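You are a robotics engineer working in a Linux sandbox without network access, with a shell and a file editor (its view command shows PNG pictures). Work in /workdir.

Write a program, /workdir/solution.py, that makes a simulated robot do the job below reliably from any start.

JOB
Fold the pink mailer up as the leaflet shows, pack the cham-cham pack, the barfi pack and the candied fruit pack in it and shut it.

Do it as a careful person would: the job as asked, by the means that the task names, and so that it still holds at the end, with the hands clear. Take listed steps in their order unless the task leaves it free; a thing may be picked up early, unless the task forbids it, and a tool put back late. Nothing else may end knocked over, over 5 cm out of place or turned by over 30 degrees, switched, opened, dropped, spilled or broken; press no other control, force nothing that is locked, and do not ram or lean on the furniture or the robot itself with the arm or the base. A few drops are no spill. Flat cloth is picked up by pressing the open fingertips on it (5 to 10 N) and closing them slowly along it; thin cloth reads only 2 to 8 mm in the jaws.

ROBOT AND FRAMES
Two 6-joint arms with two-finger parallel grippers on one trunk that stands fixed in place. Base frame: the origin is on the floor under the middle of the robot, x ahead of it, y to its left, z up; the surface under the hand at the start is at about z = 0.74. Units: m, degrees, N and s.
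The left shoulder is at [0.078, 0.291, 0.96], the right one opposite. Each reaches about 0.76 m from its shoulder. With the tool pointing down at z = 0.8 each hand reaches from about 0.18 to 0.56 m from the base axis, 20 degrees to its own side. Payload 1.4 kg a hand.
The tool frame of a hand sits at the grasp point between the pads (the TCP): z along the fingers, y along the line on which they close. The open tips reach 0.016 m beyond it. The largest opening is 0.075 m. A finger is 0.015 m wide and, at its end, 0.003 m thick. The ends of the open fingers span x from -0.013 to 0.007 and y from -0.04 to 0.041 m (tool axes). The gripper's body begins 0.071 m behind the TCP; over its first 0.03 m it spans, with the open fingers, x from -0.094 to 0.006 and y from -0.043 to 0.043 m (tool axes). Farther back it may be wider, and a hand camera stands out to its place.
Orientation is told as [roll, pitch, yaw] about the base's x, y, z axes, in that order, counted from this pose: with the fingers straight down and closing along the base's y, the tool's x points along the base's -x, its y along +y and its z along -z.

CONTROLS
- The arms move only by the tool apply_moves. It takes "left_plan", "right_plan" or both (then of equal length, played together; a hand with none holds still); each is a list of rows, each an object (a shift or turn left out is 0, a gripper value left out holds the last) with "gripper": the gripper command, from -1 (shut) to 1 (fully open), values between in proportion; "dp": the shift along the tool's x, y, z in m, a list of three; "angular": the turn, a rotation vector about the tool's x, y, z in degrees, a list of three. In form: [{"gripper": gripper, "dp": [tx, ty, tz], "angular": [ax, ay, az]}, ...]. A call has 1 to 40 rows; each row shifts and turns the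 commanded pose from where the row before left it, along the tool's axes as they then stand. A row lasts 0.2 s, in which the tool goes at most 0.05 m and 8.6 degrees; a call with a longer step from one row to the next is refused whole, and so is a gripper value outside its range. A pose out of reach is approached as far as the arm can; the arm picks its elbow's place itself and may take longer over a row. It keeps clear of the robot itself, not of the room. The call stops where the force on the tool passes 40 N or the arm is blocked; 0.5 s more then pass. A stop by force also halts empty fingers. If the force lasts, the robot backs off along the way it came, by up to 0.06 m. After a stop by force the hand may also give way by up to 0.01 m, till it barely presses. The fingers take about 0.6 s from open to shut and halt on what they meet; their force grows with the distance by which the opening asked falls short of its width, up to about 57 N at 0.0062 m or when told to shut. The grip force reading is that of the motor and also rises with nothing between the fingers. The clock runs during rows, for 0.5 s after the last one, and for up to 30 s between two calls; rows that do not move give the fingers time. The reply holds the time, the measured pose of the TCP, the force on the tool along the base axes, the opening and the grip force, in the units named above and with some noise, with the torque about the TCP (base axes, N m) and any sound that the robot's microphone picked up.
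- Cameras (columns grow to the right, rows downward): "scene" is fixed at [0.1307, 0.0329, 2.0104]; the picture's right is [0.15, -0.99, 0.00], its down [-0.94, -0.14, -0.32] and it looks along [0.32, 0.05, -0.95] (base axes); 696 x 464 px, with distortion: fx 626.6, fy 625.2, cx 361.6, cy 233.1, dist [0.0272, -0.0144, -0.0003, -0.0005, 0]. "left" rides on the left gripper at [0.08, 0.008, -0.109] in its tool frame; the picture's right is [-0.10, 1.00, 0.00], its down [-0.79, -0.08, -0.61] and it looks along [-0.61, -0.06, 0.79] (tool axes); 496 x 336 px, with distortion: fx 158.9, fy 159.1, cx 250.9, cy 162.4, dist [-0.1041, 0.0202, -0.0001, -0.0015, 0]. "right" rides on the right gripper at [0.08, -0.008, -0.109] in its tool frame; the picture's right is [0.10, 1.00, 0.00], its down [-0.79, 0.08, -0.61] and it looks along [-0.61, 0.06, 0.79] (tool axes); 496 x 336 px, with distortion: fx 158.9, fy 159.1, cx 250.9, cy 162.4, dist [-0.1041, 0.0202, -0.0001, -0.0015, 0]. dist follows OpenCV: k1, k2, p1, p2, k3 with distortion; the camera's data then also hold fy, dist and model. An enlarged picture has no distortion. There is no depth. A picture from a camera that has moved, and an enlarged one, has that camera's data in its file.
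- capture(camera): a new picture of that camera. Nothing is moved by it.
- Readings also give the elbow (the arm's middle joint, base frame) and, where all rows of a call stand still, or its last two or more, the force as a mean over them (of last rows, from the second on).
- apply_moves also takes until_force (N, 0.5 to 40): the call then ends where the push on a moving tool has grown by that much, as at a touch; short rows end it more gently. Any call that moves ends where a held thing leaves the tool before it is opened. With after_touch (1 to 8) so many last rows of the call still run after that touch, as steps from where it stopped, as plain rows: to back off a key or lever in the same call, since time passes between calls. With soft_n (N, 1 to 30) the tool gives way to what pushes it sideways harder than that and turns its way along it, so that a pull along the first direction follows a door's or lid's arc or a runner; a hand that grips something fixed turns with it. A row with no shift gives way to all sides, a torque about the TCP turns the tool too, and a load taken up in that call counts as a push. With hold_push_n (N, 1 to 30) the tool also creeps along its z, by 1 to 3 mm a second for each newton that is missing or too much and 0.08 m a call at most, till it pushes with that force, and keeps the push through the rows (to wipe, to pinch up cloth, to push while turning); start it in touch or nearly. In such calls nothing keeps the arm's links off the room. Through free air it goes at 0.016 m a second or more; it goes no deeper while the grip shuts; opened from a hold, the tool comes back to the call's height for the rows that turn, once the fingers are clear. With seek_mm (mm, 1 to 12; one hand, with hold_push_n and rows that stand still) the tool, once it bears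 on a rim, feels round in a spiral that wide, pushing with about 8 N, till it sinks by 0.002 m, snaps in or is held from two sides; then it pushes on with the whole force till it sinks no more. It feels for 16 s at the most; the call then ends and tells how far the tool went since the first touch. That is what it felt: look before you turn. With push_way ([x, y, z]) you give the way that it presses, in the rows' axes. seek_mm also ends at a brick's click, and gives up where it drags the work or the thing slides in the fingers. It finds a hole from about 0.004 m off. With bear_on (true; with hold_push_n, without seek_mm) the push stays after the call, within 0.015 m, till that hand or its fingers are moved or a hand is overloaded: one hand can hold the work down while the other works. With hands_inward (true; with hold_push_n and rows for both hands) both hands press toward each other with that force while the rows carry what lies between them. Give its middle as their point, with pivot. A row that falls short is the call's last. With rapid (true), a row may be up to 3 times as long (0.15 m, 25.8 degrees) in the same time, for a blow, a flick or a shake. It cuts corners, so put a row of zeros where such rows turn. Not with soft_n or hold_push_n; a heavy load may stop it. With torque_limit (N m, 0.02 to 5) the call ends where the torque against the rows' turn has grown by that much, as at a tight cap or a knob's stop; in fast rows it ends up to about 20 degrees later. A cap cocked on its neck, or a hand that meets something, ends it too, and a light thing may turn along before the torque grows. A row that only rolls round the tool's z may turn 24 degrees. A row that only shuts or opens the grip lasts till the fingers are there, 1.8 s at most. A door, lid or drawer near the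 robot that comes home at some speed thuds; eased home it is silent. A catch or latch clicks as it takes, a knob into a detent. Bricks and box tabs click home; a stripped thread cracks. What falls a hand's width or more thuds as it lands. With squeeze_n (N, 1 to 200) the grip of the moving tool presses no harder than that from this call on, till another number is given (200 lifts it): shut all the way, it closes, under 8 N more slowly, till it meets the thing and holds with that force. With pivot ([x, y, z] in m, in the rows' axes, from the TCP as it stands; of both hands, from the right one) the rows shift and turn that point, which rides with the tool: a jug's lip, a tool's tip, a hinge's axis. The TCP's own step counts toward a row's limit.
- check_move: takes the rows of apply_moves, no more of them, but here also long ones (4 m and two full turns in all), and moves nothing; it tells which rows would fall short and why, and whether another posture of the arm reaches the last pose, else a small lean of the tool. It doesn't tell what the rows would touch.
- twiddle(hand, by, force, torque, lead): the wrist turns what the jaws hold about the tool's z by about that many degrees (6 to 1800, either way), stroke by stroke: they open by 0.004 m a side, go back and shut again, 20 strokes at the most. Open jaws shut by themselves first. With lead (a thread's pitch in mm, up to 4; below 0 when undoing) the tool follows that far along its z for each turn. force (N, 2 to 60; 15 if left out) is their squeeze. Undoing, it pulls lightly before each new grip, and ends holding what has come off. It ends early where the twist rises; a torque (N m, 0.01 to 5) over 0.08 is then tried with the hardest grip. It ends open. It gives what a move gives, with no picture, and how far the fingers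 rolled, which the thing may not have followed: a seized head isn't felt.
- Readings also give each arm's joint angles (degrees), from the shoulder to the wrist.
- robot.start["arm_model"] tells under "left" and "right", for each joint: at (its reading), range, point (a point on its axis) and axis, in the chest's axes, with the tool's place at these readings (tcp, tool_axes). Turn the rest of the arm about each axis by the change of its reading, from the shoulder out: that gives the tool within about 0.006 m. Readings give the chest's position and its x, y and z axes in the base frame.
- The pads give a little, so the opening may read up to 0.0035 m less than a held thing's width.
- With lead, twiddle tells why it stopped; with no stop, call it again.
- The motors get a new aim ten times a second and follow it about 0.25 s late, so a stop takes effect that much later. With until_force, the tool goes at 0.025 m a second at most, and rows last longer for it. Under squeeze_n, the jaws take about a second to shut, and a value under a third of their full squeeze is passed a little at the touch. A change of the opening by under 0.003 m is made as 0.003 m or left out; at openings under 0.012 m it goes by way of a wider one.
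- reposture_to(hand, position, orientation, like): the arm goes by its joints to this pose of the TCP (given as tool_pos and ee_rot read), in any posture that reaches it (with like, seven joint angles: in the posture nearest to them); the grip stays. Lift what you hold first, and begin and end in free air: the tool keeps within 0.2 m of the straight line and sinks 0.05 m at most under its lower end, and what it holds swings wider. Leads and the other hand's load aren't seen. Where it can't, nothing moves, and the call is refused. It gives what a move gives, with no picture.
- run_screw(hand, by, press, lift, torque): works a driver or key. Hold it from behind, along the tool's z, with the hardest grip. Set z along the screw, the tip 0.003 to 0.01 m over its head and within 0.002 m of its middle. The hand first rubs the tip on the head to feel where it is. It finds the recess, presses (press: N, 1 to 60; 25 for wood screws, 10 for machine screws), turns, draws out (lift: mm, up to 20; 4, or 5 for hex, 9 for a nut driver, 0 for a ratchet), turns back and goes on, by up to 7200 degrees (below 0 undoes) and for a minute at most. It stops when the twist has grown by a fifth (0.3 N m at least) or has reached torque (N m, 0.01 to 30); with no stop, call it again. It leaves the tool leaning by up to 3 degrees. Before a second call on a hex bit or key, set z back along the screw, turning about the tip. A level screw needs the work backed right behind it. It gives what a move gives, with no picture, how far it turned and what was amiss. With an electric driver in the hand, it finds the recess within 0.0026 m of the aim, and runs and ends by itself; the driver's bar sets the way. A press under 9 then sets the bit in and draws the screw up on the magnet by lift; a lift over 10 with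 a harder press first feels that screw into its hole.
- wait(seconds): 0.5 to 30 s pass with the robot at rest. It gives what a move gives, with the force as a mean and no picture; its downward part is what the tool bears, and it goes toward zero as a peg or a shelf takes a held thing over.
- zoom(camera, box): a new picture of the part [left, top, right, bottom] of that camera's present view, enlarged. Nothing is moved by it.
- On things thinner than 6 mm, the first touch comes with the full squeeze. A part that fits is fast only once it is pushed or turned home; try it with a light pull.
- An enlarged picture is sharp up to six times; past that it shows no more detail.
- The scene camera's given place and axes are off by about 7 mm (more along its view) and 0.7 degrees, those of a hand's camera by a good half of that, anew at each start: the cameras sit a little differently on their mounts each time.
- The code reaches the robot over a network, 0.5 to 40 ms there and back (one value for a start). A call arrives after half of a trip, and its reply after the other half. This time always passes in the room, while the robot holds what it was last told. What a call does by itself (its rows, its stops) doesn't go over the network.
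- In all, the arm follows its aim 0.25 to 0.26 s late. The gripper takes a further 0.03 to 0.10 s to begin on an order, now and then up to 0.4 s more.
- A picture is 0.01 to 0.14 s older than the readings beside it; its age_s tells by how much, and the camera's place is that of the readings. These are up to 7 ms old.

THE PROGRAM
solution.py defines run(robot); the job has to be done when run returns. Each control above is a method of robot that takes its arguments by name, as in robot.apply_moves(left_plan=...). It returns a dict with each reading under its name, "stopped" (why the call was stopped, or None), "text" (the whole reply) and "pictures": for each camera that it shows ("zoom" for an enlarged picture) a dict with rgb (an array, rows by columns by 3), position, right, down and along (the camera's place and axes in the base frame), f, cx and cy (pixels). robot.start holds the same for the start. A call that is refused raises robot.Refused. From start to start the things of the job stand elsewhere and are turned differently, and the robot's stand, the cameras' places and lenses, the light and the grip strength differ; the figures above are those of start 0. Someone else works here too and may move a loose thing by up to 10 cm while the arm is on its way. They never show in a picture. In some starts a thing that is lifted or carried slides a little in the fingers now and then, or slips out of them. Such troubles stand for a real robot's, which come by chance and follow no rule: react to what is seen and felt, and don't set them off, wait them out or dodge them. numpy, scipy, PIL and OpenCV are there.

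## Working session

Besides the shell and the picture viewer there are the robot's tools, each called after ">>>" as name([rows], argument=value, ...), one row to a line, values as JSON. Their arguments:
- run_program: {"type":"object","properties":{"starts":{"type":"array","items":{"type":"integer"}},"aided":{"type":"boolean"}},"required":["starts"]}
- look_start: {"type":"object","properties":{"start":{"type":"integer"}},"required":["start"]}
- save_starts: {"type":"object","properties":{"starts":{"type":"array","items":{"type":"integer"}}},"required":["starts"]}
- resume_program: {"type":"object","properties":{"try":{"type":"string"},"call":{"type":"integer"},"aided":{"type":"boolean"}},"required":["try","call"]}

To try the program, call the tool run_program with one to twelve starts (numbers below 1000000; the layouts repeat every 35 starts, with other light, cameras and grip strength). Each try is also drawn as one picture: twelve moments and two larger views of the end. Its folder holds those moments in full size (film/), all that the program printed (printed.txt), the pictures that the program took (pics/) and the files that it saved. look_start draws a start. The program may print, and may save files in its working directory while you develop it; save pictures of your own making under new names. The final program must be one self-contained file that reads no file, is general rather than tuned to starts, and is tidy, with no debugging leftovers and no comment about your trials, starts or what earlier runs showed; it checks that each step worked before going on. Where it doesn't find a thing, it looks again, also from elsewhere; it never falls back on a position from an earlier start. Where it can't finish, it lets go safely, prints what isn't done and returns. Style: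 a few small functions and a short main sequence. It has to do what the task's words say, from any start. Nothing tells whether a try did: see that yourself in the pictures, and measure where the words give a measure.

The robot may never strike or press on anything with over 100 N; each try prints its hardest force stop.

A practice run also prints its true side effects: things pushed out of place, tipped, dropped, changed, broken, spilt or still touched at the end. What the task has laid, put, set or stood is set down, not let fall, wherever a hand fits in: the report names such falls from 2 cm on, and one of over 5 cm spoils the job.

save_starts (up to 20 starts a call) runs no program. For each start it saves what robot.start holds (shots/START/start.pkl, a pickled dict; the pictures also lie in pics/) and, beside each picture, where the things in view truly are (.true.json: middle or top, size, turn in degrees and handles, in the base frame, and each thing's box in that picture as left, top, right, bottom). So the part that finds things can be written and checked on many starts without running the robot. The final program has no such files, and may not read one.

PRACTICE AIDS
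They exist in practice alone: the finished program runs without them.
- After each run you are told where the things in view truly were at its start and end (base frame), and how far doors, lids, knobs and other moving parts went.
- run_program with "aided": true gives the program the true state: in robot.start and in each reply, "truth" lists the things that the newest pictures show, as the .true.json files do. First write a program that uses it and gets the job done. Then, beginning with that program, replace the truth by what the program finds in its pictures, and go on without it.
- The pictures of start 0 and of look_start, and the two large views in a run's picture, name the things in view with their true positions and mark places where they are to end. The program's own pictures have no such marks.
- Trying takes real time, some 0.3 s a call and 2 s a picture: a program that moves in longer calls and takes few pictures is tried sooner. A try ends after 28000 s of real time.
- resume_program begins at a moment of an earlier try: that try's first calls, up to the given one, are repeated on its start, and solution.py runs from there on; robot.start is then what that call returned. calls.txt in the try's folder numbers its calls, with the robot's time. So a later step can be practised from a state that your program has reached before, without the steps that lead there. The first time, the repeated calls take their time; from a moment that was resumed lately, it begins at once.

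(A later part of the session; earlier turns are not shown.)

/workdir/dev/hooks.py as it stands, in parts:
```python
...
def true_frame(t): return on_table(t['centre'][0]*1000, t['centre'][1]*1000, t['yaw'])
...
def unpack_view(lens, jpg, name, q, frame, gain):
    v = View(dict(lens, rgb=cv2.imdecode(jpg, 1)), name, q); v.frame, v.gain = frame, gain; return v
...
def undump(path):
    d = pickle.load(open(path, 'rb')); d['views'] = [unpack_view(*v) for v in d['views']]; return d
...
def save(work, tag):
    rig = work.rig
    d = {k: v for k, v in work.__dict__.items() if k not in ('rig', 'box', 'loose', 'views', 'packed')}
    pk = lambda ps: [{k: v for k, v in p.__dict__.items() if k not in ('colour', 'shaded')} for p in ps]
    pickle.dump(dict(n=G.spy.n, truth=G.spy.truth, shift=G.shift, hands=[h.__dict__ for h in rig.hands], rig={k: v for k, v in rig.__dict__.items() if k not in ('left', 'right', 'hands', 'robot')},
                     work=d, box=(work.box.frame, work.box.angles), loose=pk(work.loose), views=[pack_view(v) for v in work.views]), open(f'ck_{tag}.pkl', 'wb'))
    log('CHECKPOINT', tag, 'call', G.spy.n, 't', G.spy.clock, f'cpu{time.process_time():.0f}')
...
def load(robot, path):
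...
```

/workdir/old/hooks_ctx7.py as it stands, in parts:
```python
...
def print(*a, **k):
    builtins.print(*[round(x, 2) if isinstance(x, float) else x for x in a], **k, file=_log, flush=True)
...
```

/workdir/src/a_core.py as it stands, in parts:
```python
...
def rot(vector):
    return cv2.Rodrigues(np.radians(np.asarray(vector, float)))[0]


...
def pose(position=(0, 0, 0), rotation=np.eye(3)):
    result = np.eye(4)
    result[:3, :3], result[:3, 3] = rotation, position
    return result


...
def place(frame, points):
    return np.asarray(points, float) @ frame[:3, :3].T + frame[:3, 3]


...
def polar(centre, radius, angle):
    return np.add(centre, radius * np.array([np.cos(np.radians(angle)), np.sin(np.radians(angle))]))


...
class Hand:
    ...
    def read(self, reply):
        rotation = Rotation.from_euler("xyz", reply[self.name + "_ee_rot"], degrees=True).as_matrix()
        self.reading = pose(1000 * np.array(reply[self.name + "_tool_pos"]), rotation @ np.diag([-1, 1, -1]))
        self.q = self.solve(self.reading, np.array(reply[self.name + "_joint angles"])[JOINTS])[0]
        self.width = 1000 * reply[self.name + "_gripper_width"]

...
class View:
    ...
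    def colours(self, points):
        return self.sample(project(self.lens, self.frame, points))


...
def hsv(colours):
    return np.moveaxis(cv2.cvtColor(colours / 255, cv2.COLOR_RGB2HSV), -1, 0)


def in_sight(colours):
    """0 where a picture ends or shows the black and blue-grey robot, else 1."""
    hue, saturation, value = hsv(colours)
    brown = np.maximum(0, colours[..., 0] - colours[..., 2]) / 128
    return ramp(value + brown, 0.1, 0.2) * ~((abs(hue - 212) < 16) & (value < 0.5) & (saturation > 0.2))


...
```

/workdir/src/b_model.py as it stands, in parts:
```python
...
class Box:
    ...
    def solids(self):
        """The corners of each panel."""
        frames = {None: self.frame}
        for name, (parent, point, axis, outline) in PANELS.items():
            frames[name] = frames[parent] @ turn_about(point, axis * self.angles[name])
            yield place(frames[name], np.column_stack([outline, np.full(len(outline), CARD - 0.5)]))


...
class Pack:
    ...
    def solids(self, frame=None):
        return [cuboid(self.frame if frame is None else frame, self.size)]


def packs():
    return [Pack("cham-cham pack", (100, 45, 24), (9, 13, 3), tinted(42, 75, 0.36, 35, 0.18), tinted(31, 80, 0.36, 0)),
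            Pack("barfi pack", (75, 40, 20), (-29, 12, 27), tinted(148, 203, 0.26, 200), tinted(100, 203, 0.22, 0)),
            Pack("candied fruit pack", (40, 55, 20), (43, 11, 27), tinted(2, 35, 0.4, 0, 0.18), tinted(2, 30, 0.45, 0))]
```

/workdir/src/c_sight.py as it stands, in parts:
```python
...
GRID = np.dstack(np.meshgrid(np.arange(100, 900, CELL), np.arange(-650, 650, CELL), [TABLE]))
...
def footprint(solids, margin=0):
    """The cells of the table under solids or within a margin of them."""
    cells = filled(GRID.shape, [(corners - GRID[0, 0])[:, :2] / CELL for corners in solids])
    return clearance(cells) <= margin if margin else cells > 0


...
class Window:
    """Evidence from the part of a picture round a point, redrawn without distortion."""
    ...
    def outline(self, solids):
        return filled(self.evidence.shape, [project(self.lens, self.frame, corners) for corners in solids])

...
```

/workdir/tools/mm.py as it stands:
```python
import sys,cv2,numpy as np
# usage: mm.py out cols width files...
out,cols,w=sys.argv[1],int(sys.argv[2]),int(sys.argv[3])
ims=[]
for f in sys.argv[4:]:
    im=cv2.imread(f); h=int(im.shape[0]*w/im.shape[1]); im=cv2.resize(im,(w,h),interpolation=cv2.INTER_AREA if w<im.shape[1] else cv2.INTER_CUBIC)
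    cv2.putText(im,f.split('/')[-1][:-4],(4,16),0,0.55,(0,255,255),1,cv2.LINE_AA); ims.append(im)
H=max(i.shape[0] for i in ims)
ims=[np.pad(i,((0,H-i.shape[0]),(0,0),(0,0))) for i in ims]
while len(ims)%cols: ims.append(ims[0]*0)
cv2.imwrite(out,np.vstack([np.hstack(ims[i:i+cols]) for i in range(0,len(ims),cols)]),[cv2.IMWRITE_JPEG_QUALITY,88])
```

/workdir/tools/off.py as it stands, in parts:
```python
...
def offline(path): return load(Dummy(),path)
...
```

```bash
cd /workdir; python3 tools/mm.py /tmp/a.png 3 560 runs/072_start55/pics/002_scene.png runs/072_start55/pics/003_left.png runs/072_start55/pics/004_right.png runs/072_start39/pics/002_scene.png runs/072_start39/pics/003_left.png runs/072_start39/pics/004_right.png
```

```text
(no output)
```

View /tmp/a.png

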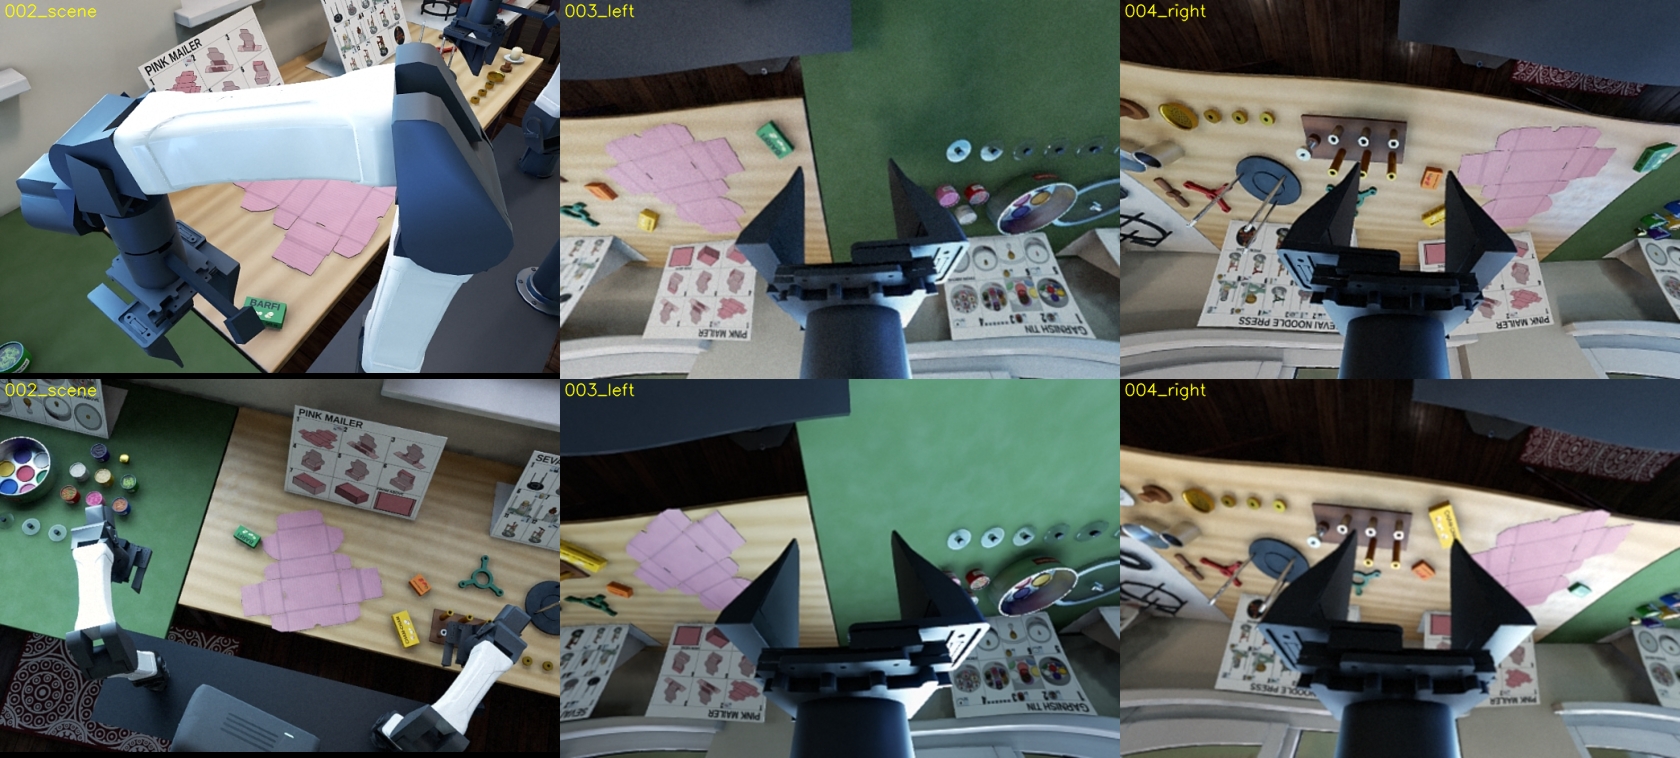

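```bash
cd /workdir; cat > /tmp/s.py <<'E'
import pickle,glob,numpy as np,sys
np.set_printoptions(precision=2,suppress=True)
for s in sorted(int(p.split('/')[-1]) for p in glob.glob('/workdir/shots/*')):
    if s<int(sys.argv[1]): continue
    p=pickle.load(open(f'/workdir/shots/{s}/start.pkl','rb'))['pictures']; c=p['scene']
    print(s,np.array(c['position']),np.array(c['along']),round(c['f']),c['rgb'].shape[:2],round(p['left']['f']),p['left']['rgb'].shape[:2],end=' | ' if s%2==0 else '\n')
E
python3 /tmp/s.py 0; cat runs/072_start55/pics/002_scene.json | tr -d ' \n' | cut -c1-400
```

```text
0 [0.13 0.03 2.01] [ 0.32  0.05 -0.95] 627 (464, 696) 159 (336, 496) | 1 [0.23 0.08 1.7 ] [ 0.18 -0.18 -0.97] 568 (464, 696) 159 (336, 496)
2 [ 0.16 -0.07  1.76] [ 0.2   0.11 -0.97] 385 (464, 696) 159 (336, 496) | 3 [ 0.25 -0.08  1.77] [ 0.19 -0.01 -0.98] 551 (464, 696) 159 (336, 496)
4 [ 0.31 -0.38  1.7 ] [ 0.13  0.27 -0.95] 490 (464, 696) 159 (336, 496) | 5 [-0.12 -0.76  1.87] [ 0.37  0.49 -0.79] 627 (464, 696) 159 (336, 496)
6 [ 0.18 -0.08  1.7 ] [ 0.3   0.1  -0.95] 439 (464, 696) 159 (336, 496) | 7 [ 0.16 -0.34  1.79] [ 0.18  0.11 -0.98] 402 (464, 696) 159 (336, 496)
8 [0.42 0.58 1.5 ] [ 0.01 -0.65 -0.76] 468 (464, 696) 159 (336, 496) | 9 [0.09 0.12 1.7 ] [ 0.28 -0.16 -0.95] 544 (464, 696) 159 (336, 496)
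10 [ 0.21 -0.21  1.68] [ 0.3   0.32 -0.9 ] 575 (464, 696) 159 (336, 496) | 11 [ 0.07 -0.38  2.07] [ 0.18  0.25 -0.95] 575 (464, 696) 159 (336, 496)
12 [ 0.29 -0.1   1.75] [ 0.23  0.01 -0.97] 577 (464, 696) 159 (336, 496) | 13 [ 0.23 -0.09  1.83] [ 0.25  0.07 -0.96] 523 (464, 696) 159 (336, 496)
14 [ 0.34 -0.46  1.7 ] [ 0.07  0.31 -0.95] 618 (464, 696) 159 (336, 496) | 15 [-0.04 -0.38  2.05] [ 0.27  0.23 -0.94] 571 (464, 696) 159 (336, 496)
16 [0.33 0.73 1.47] [ 0.21 -0.68 -0.7 ] 447 (464, 696) 159 (336, 496) | 17 [ 0.21 -0.17  1.72] [ 0.28  0.24 -0.93] 624 (464, 696) 159 (336, 496)
18 [0.33 0.02 1.71] [ 0.13 -0.12 -0.98] 557 (464, 696) 159 (336, 496) | 19 [ 0.33 -0.34  1.76] [ 0.18  0.35 -0.92] 577 (464, 696) 159 (336, 496)
20 [ 0.15 -0.2   1.77] [ 0.28  0.16 -0.95] 622 (464, 696) 159 (336, 496) | 21 [ 0.16 -0.26  2.12] [ 0.21  0.09 -0.97] 595 (464, 696) 159 (336, 496)
22 [0.37 0.27 1.69] [ 0.11 -0.34 -0.93] 449 (464, 696) 159 (336, 496) | 23 [ 0.16 -0.28  1.73] [ 0.31  0.21 -0.92] 526 (464, 696) 159 (336, 496)
24 [ 0.23 -0.16  1.73] [ 0.28  0.23 -0.93] 606 (464, 696) 159 (336, 496) | 25 [0.09 0.94 1.58] [ 0.3  -0.75 -0.59] 627 (464, 696) 159 (336, 496)
26 [ 0.21 -0.15  1.76] [ 0.24  0.2  -0.95] 499 (464, 696) 159 (336, 496) | 27 [0.3  0.11 1.75] [ 0.22 -0.2  -0.96] 485 (464, 696) 159 (336, 496)
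28 [ 0.19 -0.03  1.8 ] [ 0.2  -0.04 -0.98] 481 (464, 696) 159 (336, 496) | 29 [ 0.23 -0.08  2.1 ] [ 0.23  0.08 -0.97] 627 (464, 696) 159 (336, 496)
30 [0.27 0.33 1.68] [ 0.21 -0.35 -0.92] 476 (464, 696) 159 (336, 496) | 31 [ 0.34 -0.02  1.76] [ 0.2   0.13 -0.97] 544 (464, 696) 159 (336, 496)
32 [ 0.08 -0.13  1.69] [ 0.28  0.11 -0.95] 431 (464, 696) 159 (336, 496) | 33 [ 0.03 -0.06  1.75] [ 0.36  0.1  -0.93] 497 (464, 696) 159 (336, 496)
34 [ 0.29 -1.04  1.61] [ 0.12  0.76 -0.63] 627 (464, 696) 159 (336, 496) | {"position":[0.025,0.541,1.4229],"right":[-0.7719,-0.6358,0.0],"down":[-0.4338,0.5266,-0.7311],"along":[0.4648,-0.5643,-0.6823],"f":509.6,"cx":361.6,"cy":233.1,"fy":508.4,"dist":[0.0272,-0.0144,-0.0003,-0.0005,0],"model":"radial","age_s":0.057}
```

>>> save_starts(starts=[55,39,1001,1002,1003,1004,1005,1006,1007,1008,1009,1010,1011,1012,1013,1014,1015,1016,1017,1018])

```text
shots/55: start.pkl, pics/000_scene.true.json, pics/000_right.true.json, pics/000_left.true.json
shots/39: start.pkl, pics/000_scene.true.json, pics/000_right.true.json, pics/000_left.true.json
shots/1001: start.pkl, pics/000_scene.true.json, pics/000_right.true.json, pics/000_left.true.json
shots/1002: start.pkl, pics/000_scene.true.json, pics/000_right.true.json, pics/000_left.true.json
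shots/1003: start.pkl, pics/000_scene.true.json, pics/000_right.true.json, pics/000_left.true.json
shots/1004: start.pkl, pics/000_scene.true.json, pics/000_right.true.json, pics/000_left.true.json
shots/1005: start.pkl, pics/000_scene.true.json, pics/000_right.true.json, pics/000_left.true.json
shots/1006: start.pkl, pics/000_scene.true.json, pics/000_right.true.json, pics/000_left.true.json
shots/1007: start.pkl, pics/000_scene.true.json, pics/000_right.true.json, pics/000_left.true.json
shots/1008: start.pkl, pics/000_scene.true.json, pics/000_right.true.json, pics/000_left.true.json
shots/1009: start.pkl, pics/000_scene.true.json, pics/000_right.true.json, pics/000_left.true.json
shots/1010: start.pkl, pics/000_scene.true.json, pics/000_right.true.json, pics/000_left.true.json
shots/1011: start.pkl, pics/000_scene.true.json, pics/000_right.true.json, pics/000_left.true.json
shots/1012: start.pkl, pics/000_scene.true.json, pics/000_right.true.json, pics/000_left.true.json
shots/1013: start.pkl, pics/000_scene.true.json, pics/000_right.true.json, pics/000_left.true.json
shots/1014: start.pkl, pics/000_scene.true.json, pics/000_right.true.json, pics/000_left.true.json
shots/1015: start.pkl, pics/000_scene.true.json, pics/000_right.true.json, pics/000_left.true.json
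shots/1016: start.pkl, pics/000_scene.true.json, pics/000_right.true.json, pics/000_left.true.json
shots/1017: start.pkl, pics/000_scene.true.json, pics/000_right.true.json, pics/000_left.true.json
shots/1018: start.pkl, pics/000_scene.true.json, pics/000_right.true.json, pics/000_left.true.json
```

>>> save_starts(starts=[1019,1020,1021,1022,1023,1024,1025,1026,1027,1028,1029,1030,1031,1032,1033,1034,1035,1036,1037,1038])

```text
shots/1019: start.pkl, pics/000_scene.true.json, pics/000_right.true.json, pics/000_left.true.json
shots/1020: start.pkl, pics/000_scene.true.json, pics/000_right.true.json, pics/000_left.true.json
shots/1021: start.pkl, pics/000_scene.true.json, pics/000_right.true.json, pics/000_left.true.json
shots/1022: start.pkl, pics/000_scene.true.json, pics/000_right.true.json, pics/000_left.true.json
shots/1023: start.pkl, pics/000_scene.true.json, pics/000_right.true.json, pics/000_left.true.json
shots/1024: start.pkl, pics/000_scene.true.json, pics/000_right.true.json, pics/000_left.true.json
shots/1025: start.pkl, pics/000_scene.true.json, pics/000_right.true.json, pics/000_left.true.json
shots/1026: start.pkl, pics/000_scene.true.json, pics/000_right.true.json, pics/000_left.true.json
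shots/1027: start.pkl, pics/000_scene.true.json, pics/000_right.true.json, pics/000_left.true.json
shots/1028: start.pkl, pics/000_scene.true.json, pics/000_right.true.json, pics/000_left.true.json
shots/1029: start.pkl, pics/000_scene.true.json, pics/000_right.true.json, pics/000_left.true.json
shots/1030: start.pkl, pics/000_scene.true.json, pics/000_right.true.json, pics/000_left.true.json
shots/1031: start.pkl, pics/000_scene.true.json, pics/000_right.true.json, pics/000_left.true.json
shots/1032: start.pkl, pics/000_scene.true.json, pics/000_right.true.json, pics/000_left.true.json
shots/1033: start.pkl, pics/000_scene.true.json, pics/000_right.true.json, pics/000_left.true.json
shots/1034: start.pkl, pics/000_scene.true.json, pics/000_right.true.json, pics/000_left.true.json
shots/1035: start.pkl, pics/000_scene.true.json, pics/000_right.true.json, pics/000_left.true.json
shots/1036: start.pkl, pics/000_scene.true.json, pics/000_right.true.json, pics/000_left.true.json
shots/1037: start.pkl, pics/000_scene.true.json, pics/000_right.true.json, pics/000_left.true.json
shots/1038: start.pkl, pics/000_scene.true.json, pics/000_right.true.json, pics/000_left.true.json
```

```bash
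cd /workdir; python3 /tmp/s.py 35 | sed 's/ (464, 696) 159 (336, 496)//g'
```

```text
39 [ 0.05 -0.06  2.2 ] [ 0.29  0.07 -0.96] 627
55 [0.03 0.54 1.42] [ 0.46 -0.56 -0.68] 510
1001 [ 0.34 -0.12  1.81] [ 0.18  0.04 -0.98] 482
1002 [ 0.36 -0.18  1.83] [ 0.11  0.09 -0.99] 449 | 1003 [0.39 0.58 1.42] [ 0.11 -0.72 -0.68] 488
1004 [0.32 0.38 1.73] [ 0.08 -0.34 -0.94] 460 | 1005 [0.22 0.61 1.47] [ 0.27 -0.65 -0.71] 489
1006 [0.28 0.31 1.72] [ 0.11 -0.31 -0.94] 505 | 1007 [0.34 0.01 1.76] [ 0.19 -0.08 -0.98] 508
1008 [ 0.12 -0.11  1.75] [ 0.23  0.1  -0.97] 426 | 1009 [ 0.38 -0.37  1.79] [ 0.13  0.35 -0.93] 624
1010 [ 0.17 -0.14  1.76] [ 0.33  0.02 -0.95] 516 | 1011 [ 0.28 -0.29  1.76] [ 0.18  0.34 -0.92] 529
1012 [ 0.3  -0.24  1.71] [ 0.1   0.27 -0.96] 594 | 1013 [0.09 0.02 1.73] [ 0.33  0.01 -0.95] 514
1014 [0.27 0.21 1.84] [ 0.09 -0.22 -0.97] 365 | 1015 [0.19 0.1  1.66] [ 0.33 -0.1  -0.94] 487
1016 [ 0.14 -0.11  1.67] [ 0.33  0.13 -0.93] 588 | 1017 [0.15 0.1  2.14] [ 0.2  -0.05 -0.98] 627
1018 [ 0.12 -0.08  1.74] [ 0.35  0.01 -0.94] 596 | 1019 [ 0.2  -0.23  1.72] [ 0.31  0.12 -0.94] 552
1020 [ 0.11 -0.29  2.04] [ 0.28  0.21 -0.94] 627 | 1021 [-0.01  0.15  2.01] [ 0.37 -0.1  -0.92] 627
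1022 [-0.02 -0.24  2.13] [ 0.25  0.08 -0.97] 627 | 1023 [0.32 0.14 1.71] [ 0.09 -0.18 -0.98] 466
1024 [ 0.1  -0.12  1.7 ] [ 0.33  0.09 -0.94] 482 | 1025 [ 0.33 -0.3   1.77] [ 0.08  0.35 -0.93] 538
1026 [ 0.12 -0.17  1.76] [ 0.16  0.13 -0.98] 383 | 1027 [ 0.3  -0.04  1.76] [ 0.24 -0.07 -0.97] 536
1028 [ 0.22 -0.15  1.82] [ 0.26  0.15 -0.95] 505 | 1029 [ 0.3  -0.33  1.76] [ 0.1   0.17 -0.98] 546
1030 [ 0.18 -0.33  1.75] [ 0.12  0.24 -0.96] 400 | 1031 [0.36 0.16 1.78] [ 0.16 -0.14 -0.98] 505
1032 [0.37 1.01 1.58] [ 0.04 -0.8  -0.6 ] 627 | 1033 [ 0.31 -0.17  1.7 ] [ 0.26  0.17 -0.95] 569
1034 [0.38 0.13 1.71] [ 0.22 -0.09 -0.97] 405 | 1035 [ 0.23 -0.32  1.71] [ 0.2   0.19 -0.96] 464
1036 [ 0.29 -0.24  1.79] [ 0.23  0.13 -0.96] 587 | 1037 [ 0.09 -0.23  2.02] [ 0.34  0.16 -0.93] 627
1038 [ 0.27 -0.28  1.66] [ 0.23  0.28 -0.93] 562 | 
```

```bash
cd /workdir; ls runs/072_start39/*.pkl; cat > /tmp/p.py <<'E'
exec(open('/workdir/tools/off.py').read())
import sys
from PIL import Image
d=undump('/workdir/runs/072_start39/pack_044.pkl'); p=packs()[1]; fr=d['frame']; A=[];B=[]
for v in d['views']:
    x=Window(v,fr[:3,3],70,p.colour,160); m=x.outline(p.solids(fr))
    A.append(np.uint8(np.clip(x.colours,0,255))); B.append(np.uint8(np.dstack([127+127*x.evidence]*3)))
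    c=x.colours[cv2.erode(m,np.ones((9,9)))>0]; print(v.name,v.gain,np.percentile(hsv(c[None])[:,0],[25,50,75],axis=1).T*[[1],[100],[100]]//1 if 0 else (np.percentile(hsv(c[None])[:,0],[25,50,75],axis=1).T*[[1],[100],[100]]).round().tolist())
Image.fromarray(np.vstack([np.hstack(A),np.hstack(B)])).save('/tmp/a.png')
E
python3 /tmp/p.py
```

```text
runs/072_start39/pack_036.pkl
runs/072_start39/pack_040.pkl
runs/072_start39/pack_044.pkl
scene [1. 1. 1.] [[142.0, 147.0, 151.0], [45.0, 50.0, 54.0], [47.0, 57.0, 66.0]]
left [1.1 1.  0.9] [[131.0, 140.0, 145.0], [42.0, 50.0, 55.0], [41.0, 51.0, 62.0]]
right [1. 1. 1.] [[163.0, 178.0, 183.0], [16.0, 23.0, 30.0], [60.0, 92.0, 97.0]]
scene [1. 1. 1.] [[142.0, 147.0, 151.0], [45.0, 50.0, 53.0], [47.0, 58.0, 66.0]]
left [1.1 1.  0.9] [[133.0, 140.0, 142.0], [41.0, 50.0, 55.0], [43.0, 54.0, 62.0]]
right [1. 1. 1.] [[0.0, 0.0, 0.0], [0.0, 0.0, 0.0], [0.0, 0.0, 0.0]]
scene [1. 1. 1.] [[147.0, 167.0, 208.0], [34.0, 43.0, 53.0], [13.0, 36.0, 50.0]]
left [1.1 1.  0.9] [[138.0, 149.0, 256.0], [15.0, 32.0, 48.0], [12.0, 16.0, 50.0]]
right [1. 1. 1.] [[49.0, 212.0, 217.0], [11.0, 16.0, 33.0], [6.0, 7.0, 13.0]]
```

View /tmp/a.png

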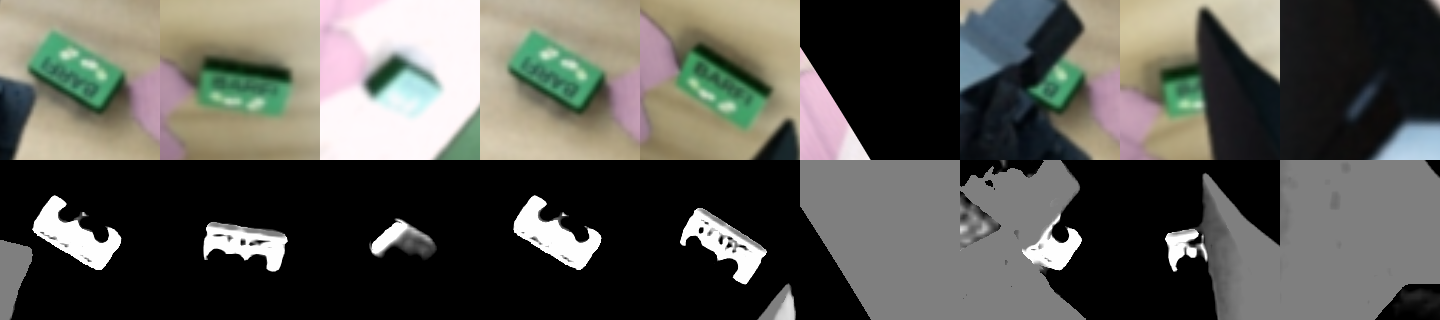

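```bash
cd /workdir; cat > tools/col.py <<'E'
# colour of barfi top / green table / other packs in calibration views of all runs
exec(open('/workdir/tools/off.py').read())
R=[]
for f in sorted(glob.glob('/workdir/runs/0[67][2-9]_*/ck_make_room.pkl')):
    d=pickle.load(open(f,'rb'))
    if 'barfi pack' not in d['truth']: continue
    V=[unpack_view(*v) for v in d['views']]; t=d['truth']['barfi pack']; fr=d['shift']@true_frame(t)
    if abs(t['size'][0]-0.075)>0.01: fr=fr@pose(rotation=rot(90*Z))
    top=place(fr,np.dstack(np.meshgrid(np.linspace(-32,32,12),np.linspace(-15,15,7),[20])))
    ring=place(fr,np.array([[[*polar((0,0),r,a),0] for a in range(0,360,10)] for r in (70,90)]))
    for v in V:
        c=v.colours(top).reshape(1,-1,3); ok=in_sight(c)[0]>0.8
        if ok.mean()<0.8: continue
        h=hsv(c)[:,0]; g=(h[0]>90)&(h[0]<215)
        if g.mean()<0.5: continue
        r=v.colours(ring).reshape(1,-1,3); hr=hsv(r)[:,0]; gr=(hr[0]>90)&(hr[0]<200)&(in_sight(r)[0]>0.8)
        R.append((f[14:-17],v.name,np.median(h[:,g],1),np.median(hr[:,gr],1) if gr.mean()>0.25 else np.full(3,np.nan)))
import itertools
for run,rows in itertools.groupby(R,lambda r:r[0]):
    rows=list(rows); out=run
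    for n in ('scene','left'):
        q=[r for r in rows if r[1]==n]
        if not q: continue
        q.sort(key=lambda r:r[2][0])
        for r in {id(x):x for x in (q[0],q[-1])}.values(): out+=f' {n[0]} '+'/'.join(f'{x:.0f}' for x in r[2]*[1,100,100])+('' if np.isnan(r[3][0]) else '~'+'/'.join(f'{x:.0f}' for x in r[3]*[1,100,100]))
    print(out)
E
python3 tools/col.py
```

```text
063_start14 s 166/53/54 l 144/49/54 l 164/45/64
063_start19 s 173/51/61~137/1/72 l 159/49/53 l 179/44/53
063_start34 s 207/42/66 l 154/55/67 l 174/32/84~133/4/85
063_start9 s 165/49/60 l 151/42/56 l 185/52/61~166/6/55
065_start1 s 154/52/59 l 153/53/56 l 180/39/75~189/4/78
065_start19 s 173/51/61 l 159/49/53 l 179/44/53
065_start27 s 153/52/54 l 149/53/53 l 185/55/58~189/10/59
065_start31 s 150/58/49 l 151/48/52
065_start34 s 207/42/66 l 153/54/67 l 173/32/85~133/3/85
065_start7 s 162/43/69 l 144/38/64 l 174/40/74~142/3/81
068_start0 s 155/53/59 l 154/35/71 l 178/29/86~179/3/88
068_start1 s 154/52/59 l 153/52/56 l 179/39/75~188/4/78
068_start10 s 154/51/65 l 146/43/62 l 174/42/69
068_start19 s 173/51/61 l 159/48/53 l 179/44/53
068_start21 s 159/54/53~130/36/34 l 163/52/63~133/36/36 l 178/40/76~160/12/73
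068_start27 s 154/51/54 l 149/52/53 l 186/55/58~189/10/58
068_start28 s 158/50/59 l 156/43/57 l 186/54/66
068_start31 s 150/59/49 l 152/47/52
068_start7 s 162/43/69 l 143/38/64 l 174/39/74~142/3/81
068_start9 s 165/49/60 l 151/42/57 l 185/51/61~172/6/54
069_start0 s 155/53/59 l 155/37/71 l 178/30/86~176/3/87
069_start10 s 154/50/64 l 146/41/62 l 174/42/68
069_start11 s 153/50/67 l 144/48/62 l 168/36/73~131/7/75
069_start12 s 153/52/43 l 150/45/58
069_start13 s 159/46/67~137/36/42 l 161/37/68~141/34/48 l 175/33/82~143/35/50
069_start15 s 170/44/68 l 147/51/64 l 163/46/66
069_start27 s 154/52/54 l 149/52/53 l 185/55/58~189/10/58
069_start28 s 158/50/59 l 155/43/56 l 186/54/66
069_start29 s 159/50/59 l 165/32/76 l 184/24/96~136/26/54
069_start3 s 148/58/52 l 143/46/62 l 174/48/69~174/6/76
069_start32 s 157/51/63 l 144/51/75 l 163/52/81
069_start7 s 162/43/69 l 142/38/63 l 173/40/74~140/3/81
072_start0 s 155/53/59 l 155/36/71 l 178/29/86~177/3/88
072_start13 s 159/47/67~137/36/42 l 160/38/69~140/34/48 l 174/33/82~141/34/51
072_start37 s 158/53/50 l 158/42/65~132/34/41 l 183/50/69
072_start40 s 143/48/68 l 138/58/60 l 156/49/68
072_start41 s 155/50/59 l 149/49/67 l 187/43/79
072_start43 s 151/50/72 l 149/44/66 l 173/46/68
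072_start49 s 164/57/48~159/6/55 l 145/43/39 l 160/53/50
072_start51 s 156/49/56~121/31/33 l 163/36/62~118/31/34 l 191/60/52
072_start52 l 149/44/71 l 159/26/27
072_start53 s 159/53/52 l 148/40/58 l 200/65/65
```

```bash
cd /workdir; awk '/CHECKPOINT fold_right_side/{f=1} f' runs/072_start52/log.txt | grep -vE "raise_back:" | sed -E 's/ F[0-9]+ B/ B/; s/[rl]fe[-0-9]+ //g; s/ [rl]w[-0-9]+//g; s/ cham.*//' | cut -c1-190 | tail -42
```

```text
#170 t385 stroke_down:1538 r[87 -9 21] e[-1 -1 -1] r1 w18.5 | [400 -4 y-90] B87 rbe89 ro89 rt70 ri104 lbe90 lo1
#171 t386 stroke_down:1539 r[87 -8 24] e[-2 0 0] r1 w18.5 | [400 -4 y-90] B87 rbe89 ro89 rt70 ri102 lbe90 lo1
#172 t388 stroke_down:1540 r[88 -8 24] e[0 0 0] r0 w8.9 | [400 -4 y-90] B87 rbe90 ro90 rt70 ri110 lbe90 lo1
#173 t392 stroke_down:1541 r[88 -8 21] e[0 0 14] r0 w9.1 | [400 -4 y-90] B87 rbe90 ro90 rt77 ri103 lbe90 lo1
#174 t394 stroke_down:1538 r[87 -8 23] e[-1 0 15] r1 w18.0 | [400 -4 y-90] B87 rbe89 ro90 rt77 ri102 lbe90 lo1
#175 t394 stroke_down:1539 r[88 -7 25] e[0 1 1] r0 w18.0 | [400 -4 y-90] B87 rbe89 ro90 rt77 ri102 lbe90 lo1
#176 t397 stroke_down:1540 r[88 -8 25] e[0 1 0] r0 w9.4 | [400 -4 y-90] B87 rbe90 ro90 rt78 ri103 lbe90 lo1
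  TEXT 177 heard: click
#177 t400 stroke_down:1541 r[88 -7 9] e[0 1 1] r0 w9.4 | [400 -4 y-90] B87 rbe90 ro90 rt83 ri98 lbe90 lo1
#178 t402 roll_side:1532 r[87 -7 9] e[-1 1 1] r1 w22.3 | [400 -4 y-90] B87 rbe89 ro90 rt82 ri97 lbe90 lo1
#179 t404 roll_side:1533 r[86 -48 68] e[-2 0 0] r0 w22.3 | [401 -4 y-90] B87 rbe89 ro90 rt82 ri97 lbe90 lo1
#180 t406 fold_right_side:1573 l[-86 7 17] e[0 -2 -1] r0 w30.2 | [401 -4 y-90] B87 rbe89 ro90 rt82 ri97 lbe90 lo1
#181 t408 fold_right_side:1574 l[-84 -28 90] e[1 0 1] r0 w30.2 | [401 -4 y-90] B87 rbe89 ro90 rt82 ri97 lbe90 lo1
#182 t410 look:903 l[-215 -34 189] e[-2 1 -1] r0 w0.0 r[218 -34 188] e[1 0 -2] r0 w0.0 | [401 -4 y-90] B87 rbe89 ro90 rt82 ri97 lbe90 lo1
LOOK #184 agreed 0.97 [402 -5 y-91] moved [-0.5 -0.5 -0.5] err [ 1.5  0.7 -0.6] B88/87 ro90/90 cpu0.5 
#185 t415 press_top:1548 r[85 -11 80] e[0 -2 0] r0 w0.0 | [401 -4 y-90] B87 rbe89 ro90 rt82 ri97 lbe90 lo1
#186 t418 press_top:1549 r[84 -12 59] e[-1 -4 -3] r1 w0.0 | [401 -4 y-90] B87 rbe89 ro90 rt93 ri86 lbe90 lo1
#187 t421 press_top:1550 r[83 -8 109] e[-1 0 2] r1 w0.0 | [401 -4 y-90] B87 rbe89 ro90 rt93 ri86 lbe90 lo1
CHECKPOINT fold_left_side call 187 t 420.9 cpu17
#188 t426 fold_left_side:1586 r[86 -40 72] e[0 -2 0] r0 w36.0 | [401 -4 y-90] B87 rbe89 ro90 rt93 ri86 lbe90 lo1
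#189 t428 fold_left_side:1587 r[87 9 18] e[0 -1 0] r0 w36.0 | [401 -4 y-90] B87 rbe89 ro90 rt93 ri86 lbe90 lo1
#190 t429 fold_left_side:1588 r[87 9 18] e[0 0 0] r0 w8.6 | [401 -3 y-90] B87 rbe90 ro90 rt93 ri87 lbe90 lo1
#191 t431 roll_side:1518 l[-212 -8 88] e[0 0 0] r1 w0.0 | [401 -3 y-90] B87 rbe90 ro90 rt93 ri87 lbe90 lo1
#192 t433 roll_side:1519 r[89 10 19] e[0 0 1] r0 w8.6 l[-227 -11 37] e[-1 -2 -1] r0 w0.0 | [401 -4 y-91] t8 B87 rbe89 ro90 rt93 ri87 lbe90
#193 t434 roll_side:1520 l[-200 -12 10] e[-2 -1 -2] r1 w0.0 | [402 -5 y-91] t8 B87 rbe89 ro90 rt93 ri87 lbe90
#194 t436 roll_side:1521 r[87 8 17] e[1 -2 -1] r1 w8.6 l[-195 -11 21] e[6 -2 4] r2 w0.0 | [401 -5 y-91] t1 B87 rbe90 ro90 rt93 ri87 lbe90 lo13 lt7 li6
#195 t439 roll_side:1522 l[-85 -10 105] e[3 0 1] r1 w0.0 | [401 -5 y-91] B87 rbe90 ro90 rt94 ri87 lbe90 lo89 lt6 li6
#196 t443 roll_side:1523 l[-64 -10 68] e[6 -1 12] r1 w56.2 | [401 -6 y-91] B87 rbe90 ro90 rt93 ri87 lbe90 lo90 lt70 li11
#197 t446 roll_side:1525 l[-80 -10 60] e[10 18 44] r6 w25.0 | [412 -13 y-95] B87 rbe90 ro90 rt94 ri87 lbe90 lo90 lt87 li10
#198 t447 roll_side:1527 l[-78 -9 63] e[13 19 41] r6 w25.0 | [412 -13 y-95] B87 rbe90 ro90 rt94 ri87 lbe90 lo90 lt87 li8
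#199 t449 roll_side:1528 l[-86 -6 64] e[6 23 41] r6 w0.0 | [413 -14 y-95] B87 rbe90 ro90 rt94 ri87 lbe89 lo86 lt98 li2
#200 t450 stroke_down:1538 l[-82 -5 64] e[10 24 42] r6 w18.0 | [413 -14 y-95] B87 rbe90 ro90 rt94 ri87 lbe88 lo79 lt99 li2
#201 t451 stroke_down:1539 l[-82 -5 64] e[10 24 40] r6 w18.0 | [413 -14 y-95] B87 rbe90 ro90 rt94 ri87 lbe88 lo79 lt99 li2
#202 t454 stroke_down:1540 l[-85 -5 64] e[7 24 39] r6 w0.5 | [413 -14 y-95] B87 rbe90 ro90 rt94 ri87 lbe98 lo84 lt98 li2
  STOP 203 stopped in row 10 (left hand): the force on the tool passed its limit at 44 N (the readings are from after the stop); the commanded pose is now the measured one
#203 t456 stroke_down:1541 l[-87 -4 67] e[0 0 0] r0 w0.0 | [415 -15 y-96] B87 rbe90 ro90 rt94 ri87 lbe98 lo83 lt93 li2
GIVEN UP 203 stopped in row 10 (left hand): the force on the tool passed its limit at 44 N (the readings are from after the stop); the commanded pose is now the measured one | run:1898 > fol
#204 t457 release:952 l[-86 -4 67] e[1 0 0] r0 w19.9 | [415 -15 y-96] B87 rbe90 ro90 rt94 ri87 lbe97 lo90 lt89 li2
#205 t459 release:953 l[-84 -31 135] e[0 -2 -6] r2 w19.9 | [415 -14 y-95] B87 rbe90 ro90 rt94 ri87 lbe97 lo90 lt57 li2
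#206 t460 release:952 r[84 8 18] e[-2 -1 -1] r1 w28.6 | [414 -14 y-95] B87 rbe89 ro90 rt92 ri87 lbe97 lo90 lt57 li2
#207 t463 release:953 r[83 -18 108] e[-3 0 0] r1 w28.6 | [414 -14 y-95] B87 rbe89 ro90 rt92 ri87 lbe97 lo90 lt57 li2
real 642.06 cpu 16.96
```

```bash
cd /workdir; awk '/CHECKPOINT pack_all/{f=1} f' runs/072_start53/log.txt | grep -E "PACK|TRY|FAILED|STOP" | cut -c1-150 | tail -24; grep PACK runs/072_start53/log.txt | head -5; python3 - <<'E'
exec(open('/workdir/tools/off.py').read())
from PIL import Image
w=offline('072_start53/ck_pack_all.pkl')
im=np.zeros(GRID.shape,np.uint8); im[w.others]=(255,0,0); im[w.brink]=(0,0,120); im[footprint(w.box.solids())]=(255,150,255)
for p in w.loose: im[footprint(p.solids())]+=np.uint8((0,255,0))
d=pickle.load(open('/workdir/runs/072_start53/ck_make_room.pkl','rb')); V=[unpack_view(*v) for v in d['views']]
m=[np.uint8(np.clip(v.colours(GRID),0,255)) for v in V[-3::2]]
o=lambda a:cv2.resize(np.ascontiguousarray(a.transpose(1,0,2)[::-1,::-1]),None,fx=2.2,fy=2.2)
Image.fromarray(np.hstack([o(im)]+[o(a) for a in m])).save('/tmp/a.png')
E
```

```text
PACK #284 barfi agreed 0.59 [412 26 y-87] err [-0.6 -3.6  0.7]
TRY put_in candied fruit pack
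PACK #286 candi agreed 0.82 [400 -491 y93] err [-10.7 135.7  24.4]
FAILED put_in Failed there is no room to grip the candied fruit pack
PACK #296 candi agreed -0.82 [439 -32 y-178] err [ 120.5 -305.6   23. ]
PACK #296 candi agreed 0.28 [190 -460 y35] err [196.  183.3 -33.6]
PACK #300 candi agreed 0.51 [437 -361 y67] err [ 2.   1.6 -1.6]
TRY put_in candied fruit pack
PACK #302 candi agreed 0.74 [402 -491 y93] err [-12.8 135.1  24.4]
FAILED put_in Failed there is no room to grip the candied fruit pack
PACK #312 candi agreed -0.84 [431 -36 y1] err [ 125.9 -299.3   22.4]
PACK #312 candi agreed 0.25 [192 -457 y40] err [194.8 180.5 -28.6]
PACK #316 candi agreed 0.50 [438 -361 y68] err [ 1.7  1.1 -0.6]
TRY put_in candied fruit pack
PACK #318 candi agreed 0.83 [397 -490 y92] err [ -8.  136.4  23.4]
FAILED put_in Failed there is no room to grip the candied fruit pack
PACK #328 candi agreed -0.84 [434 -35 y-178] err [ 123.7 -301.2   23.1]
PACK #328 candi agreed 0.40 [193 -459 y40] err [193.2 181.7 -28.6]
PACK #332 candi agreed 0.52 [439 -361 y68] err [ 0.5  1.3 -0.6]
TRY put_in candied fruit pack
PACK #334 candi agreed 0.84 [401 -490 y92] err [-10.9 134.8  23.4]
FAILED put_in Failed there is no room to grip the candied fruit pack
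PACK #344 candi agreed -0.82 [433 -35 y-179] err [ 124.8 -300.9   22.4]
PACK #344 candi agreed 0.54 [194 -451 y96] err [195.6 173.8  27.4]
PACK #32 cham- agreed 0.51 [485 -285 y169] err [ 1.6 -1.8  0.4]
PACK #32 barfi agreed 0.55 [424 209 y-2] err [ 0.2 -2.8  0.4]
PACK #32 candi agreed 0.48 [439 -362 y71] err [-0.3  1.3  2.4]
PACK #34 cham- agreed 0.91 [486 -285 y169] err [ 2.6 -1.1  0.4]
PACK #42 cham- agreed 0.93 [489 -306 y169] err [ 4.  -1.6  0.4]
```

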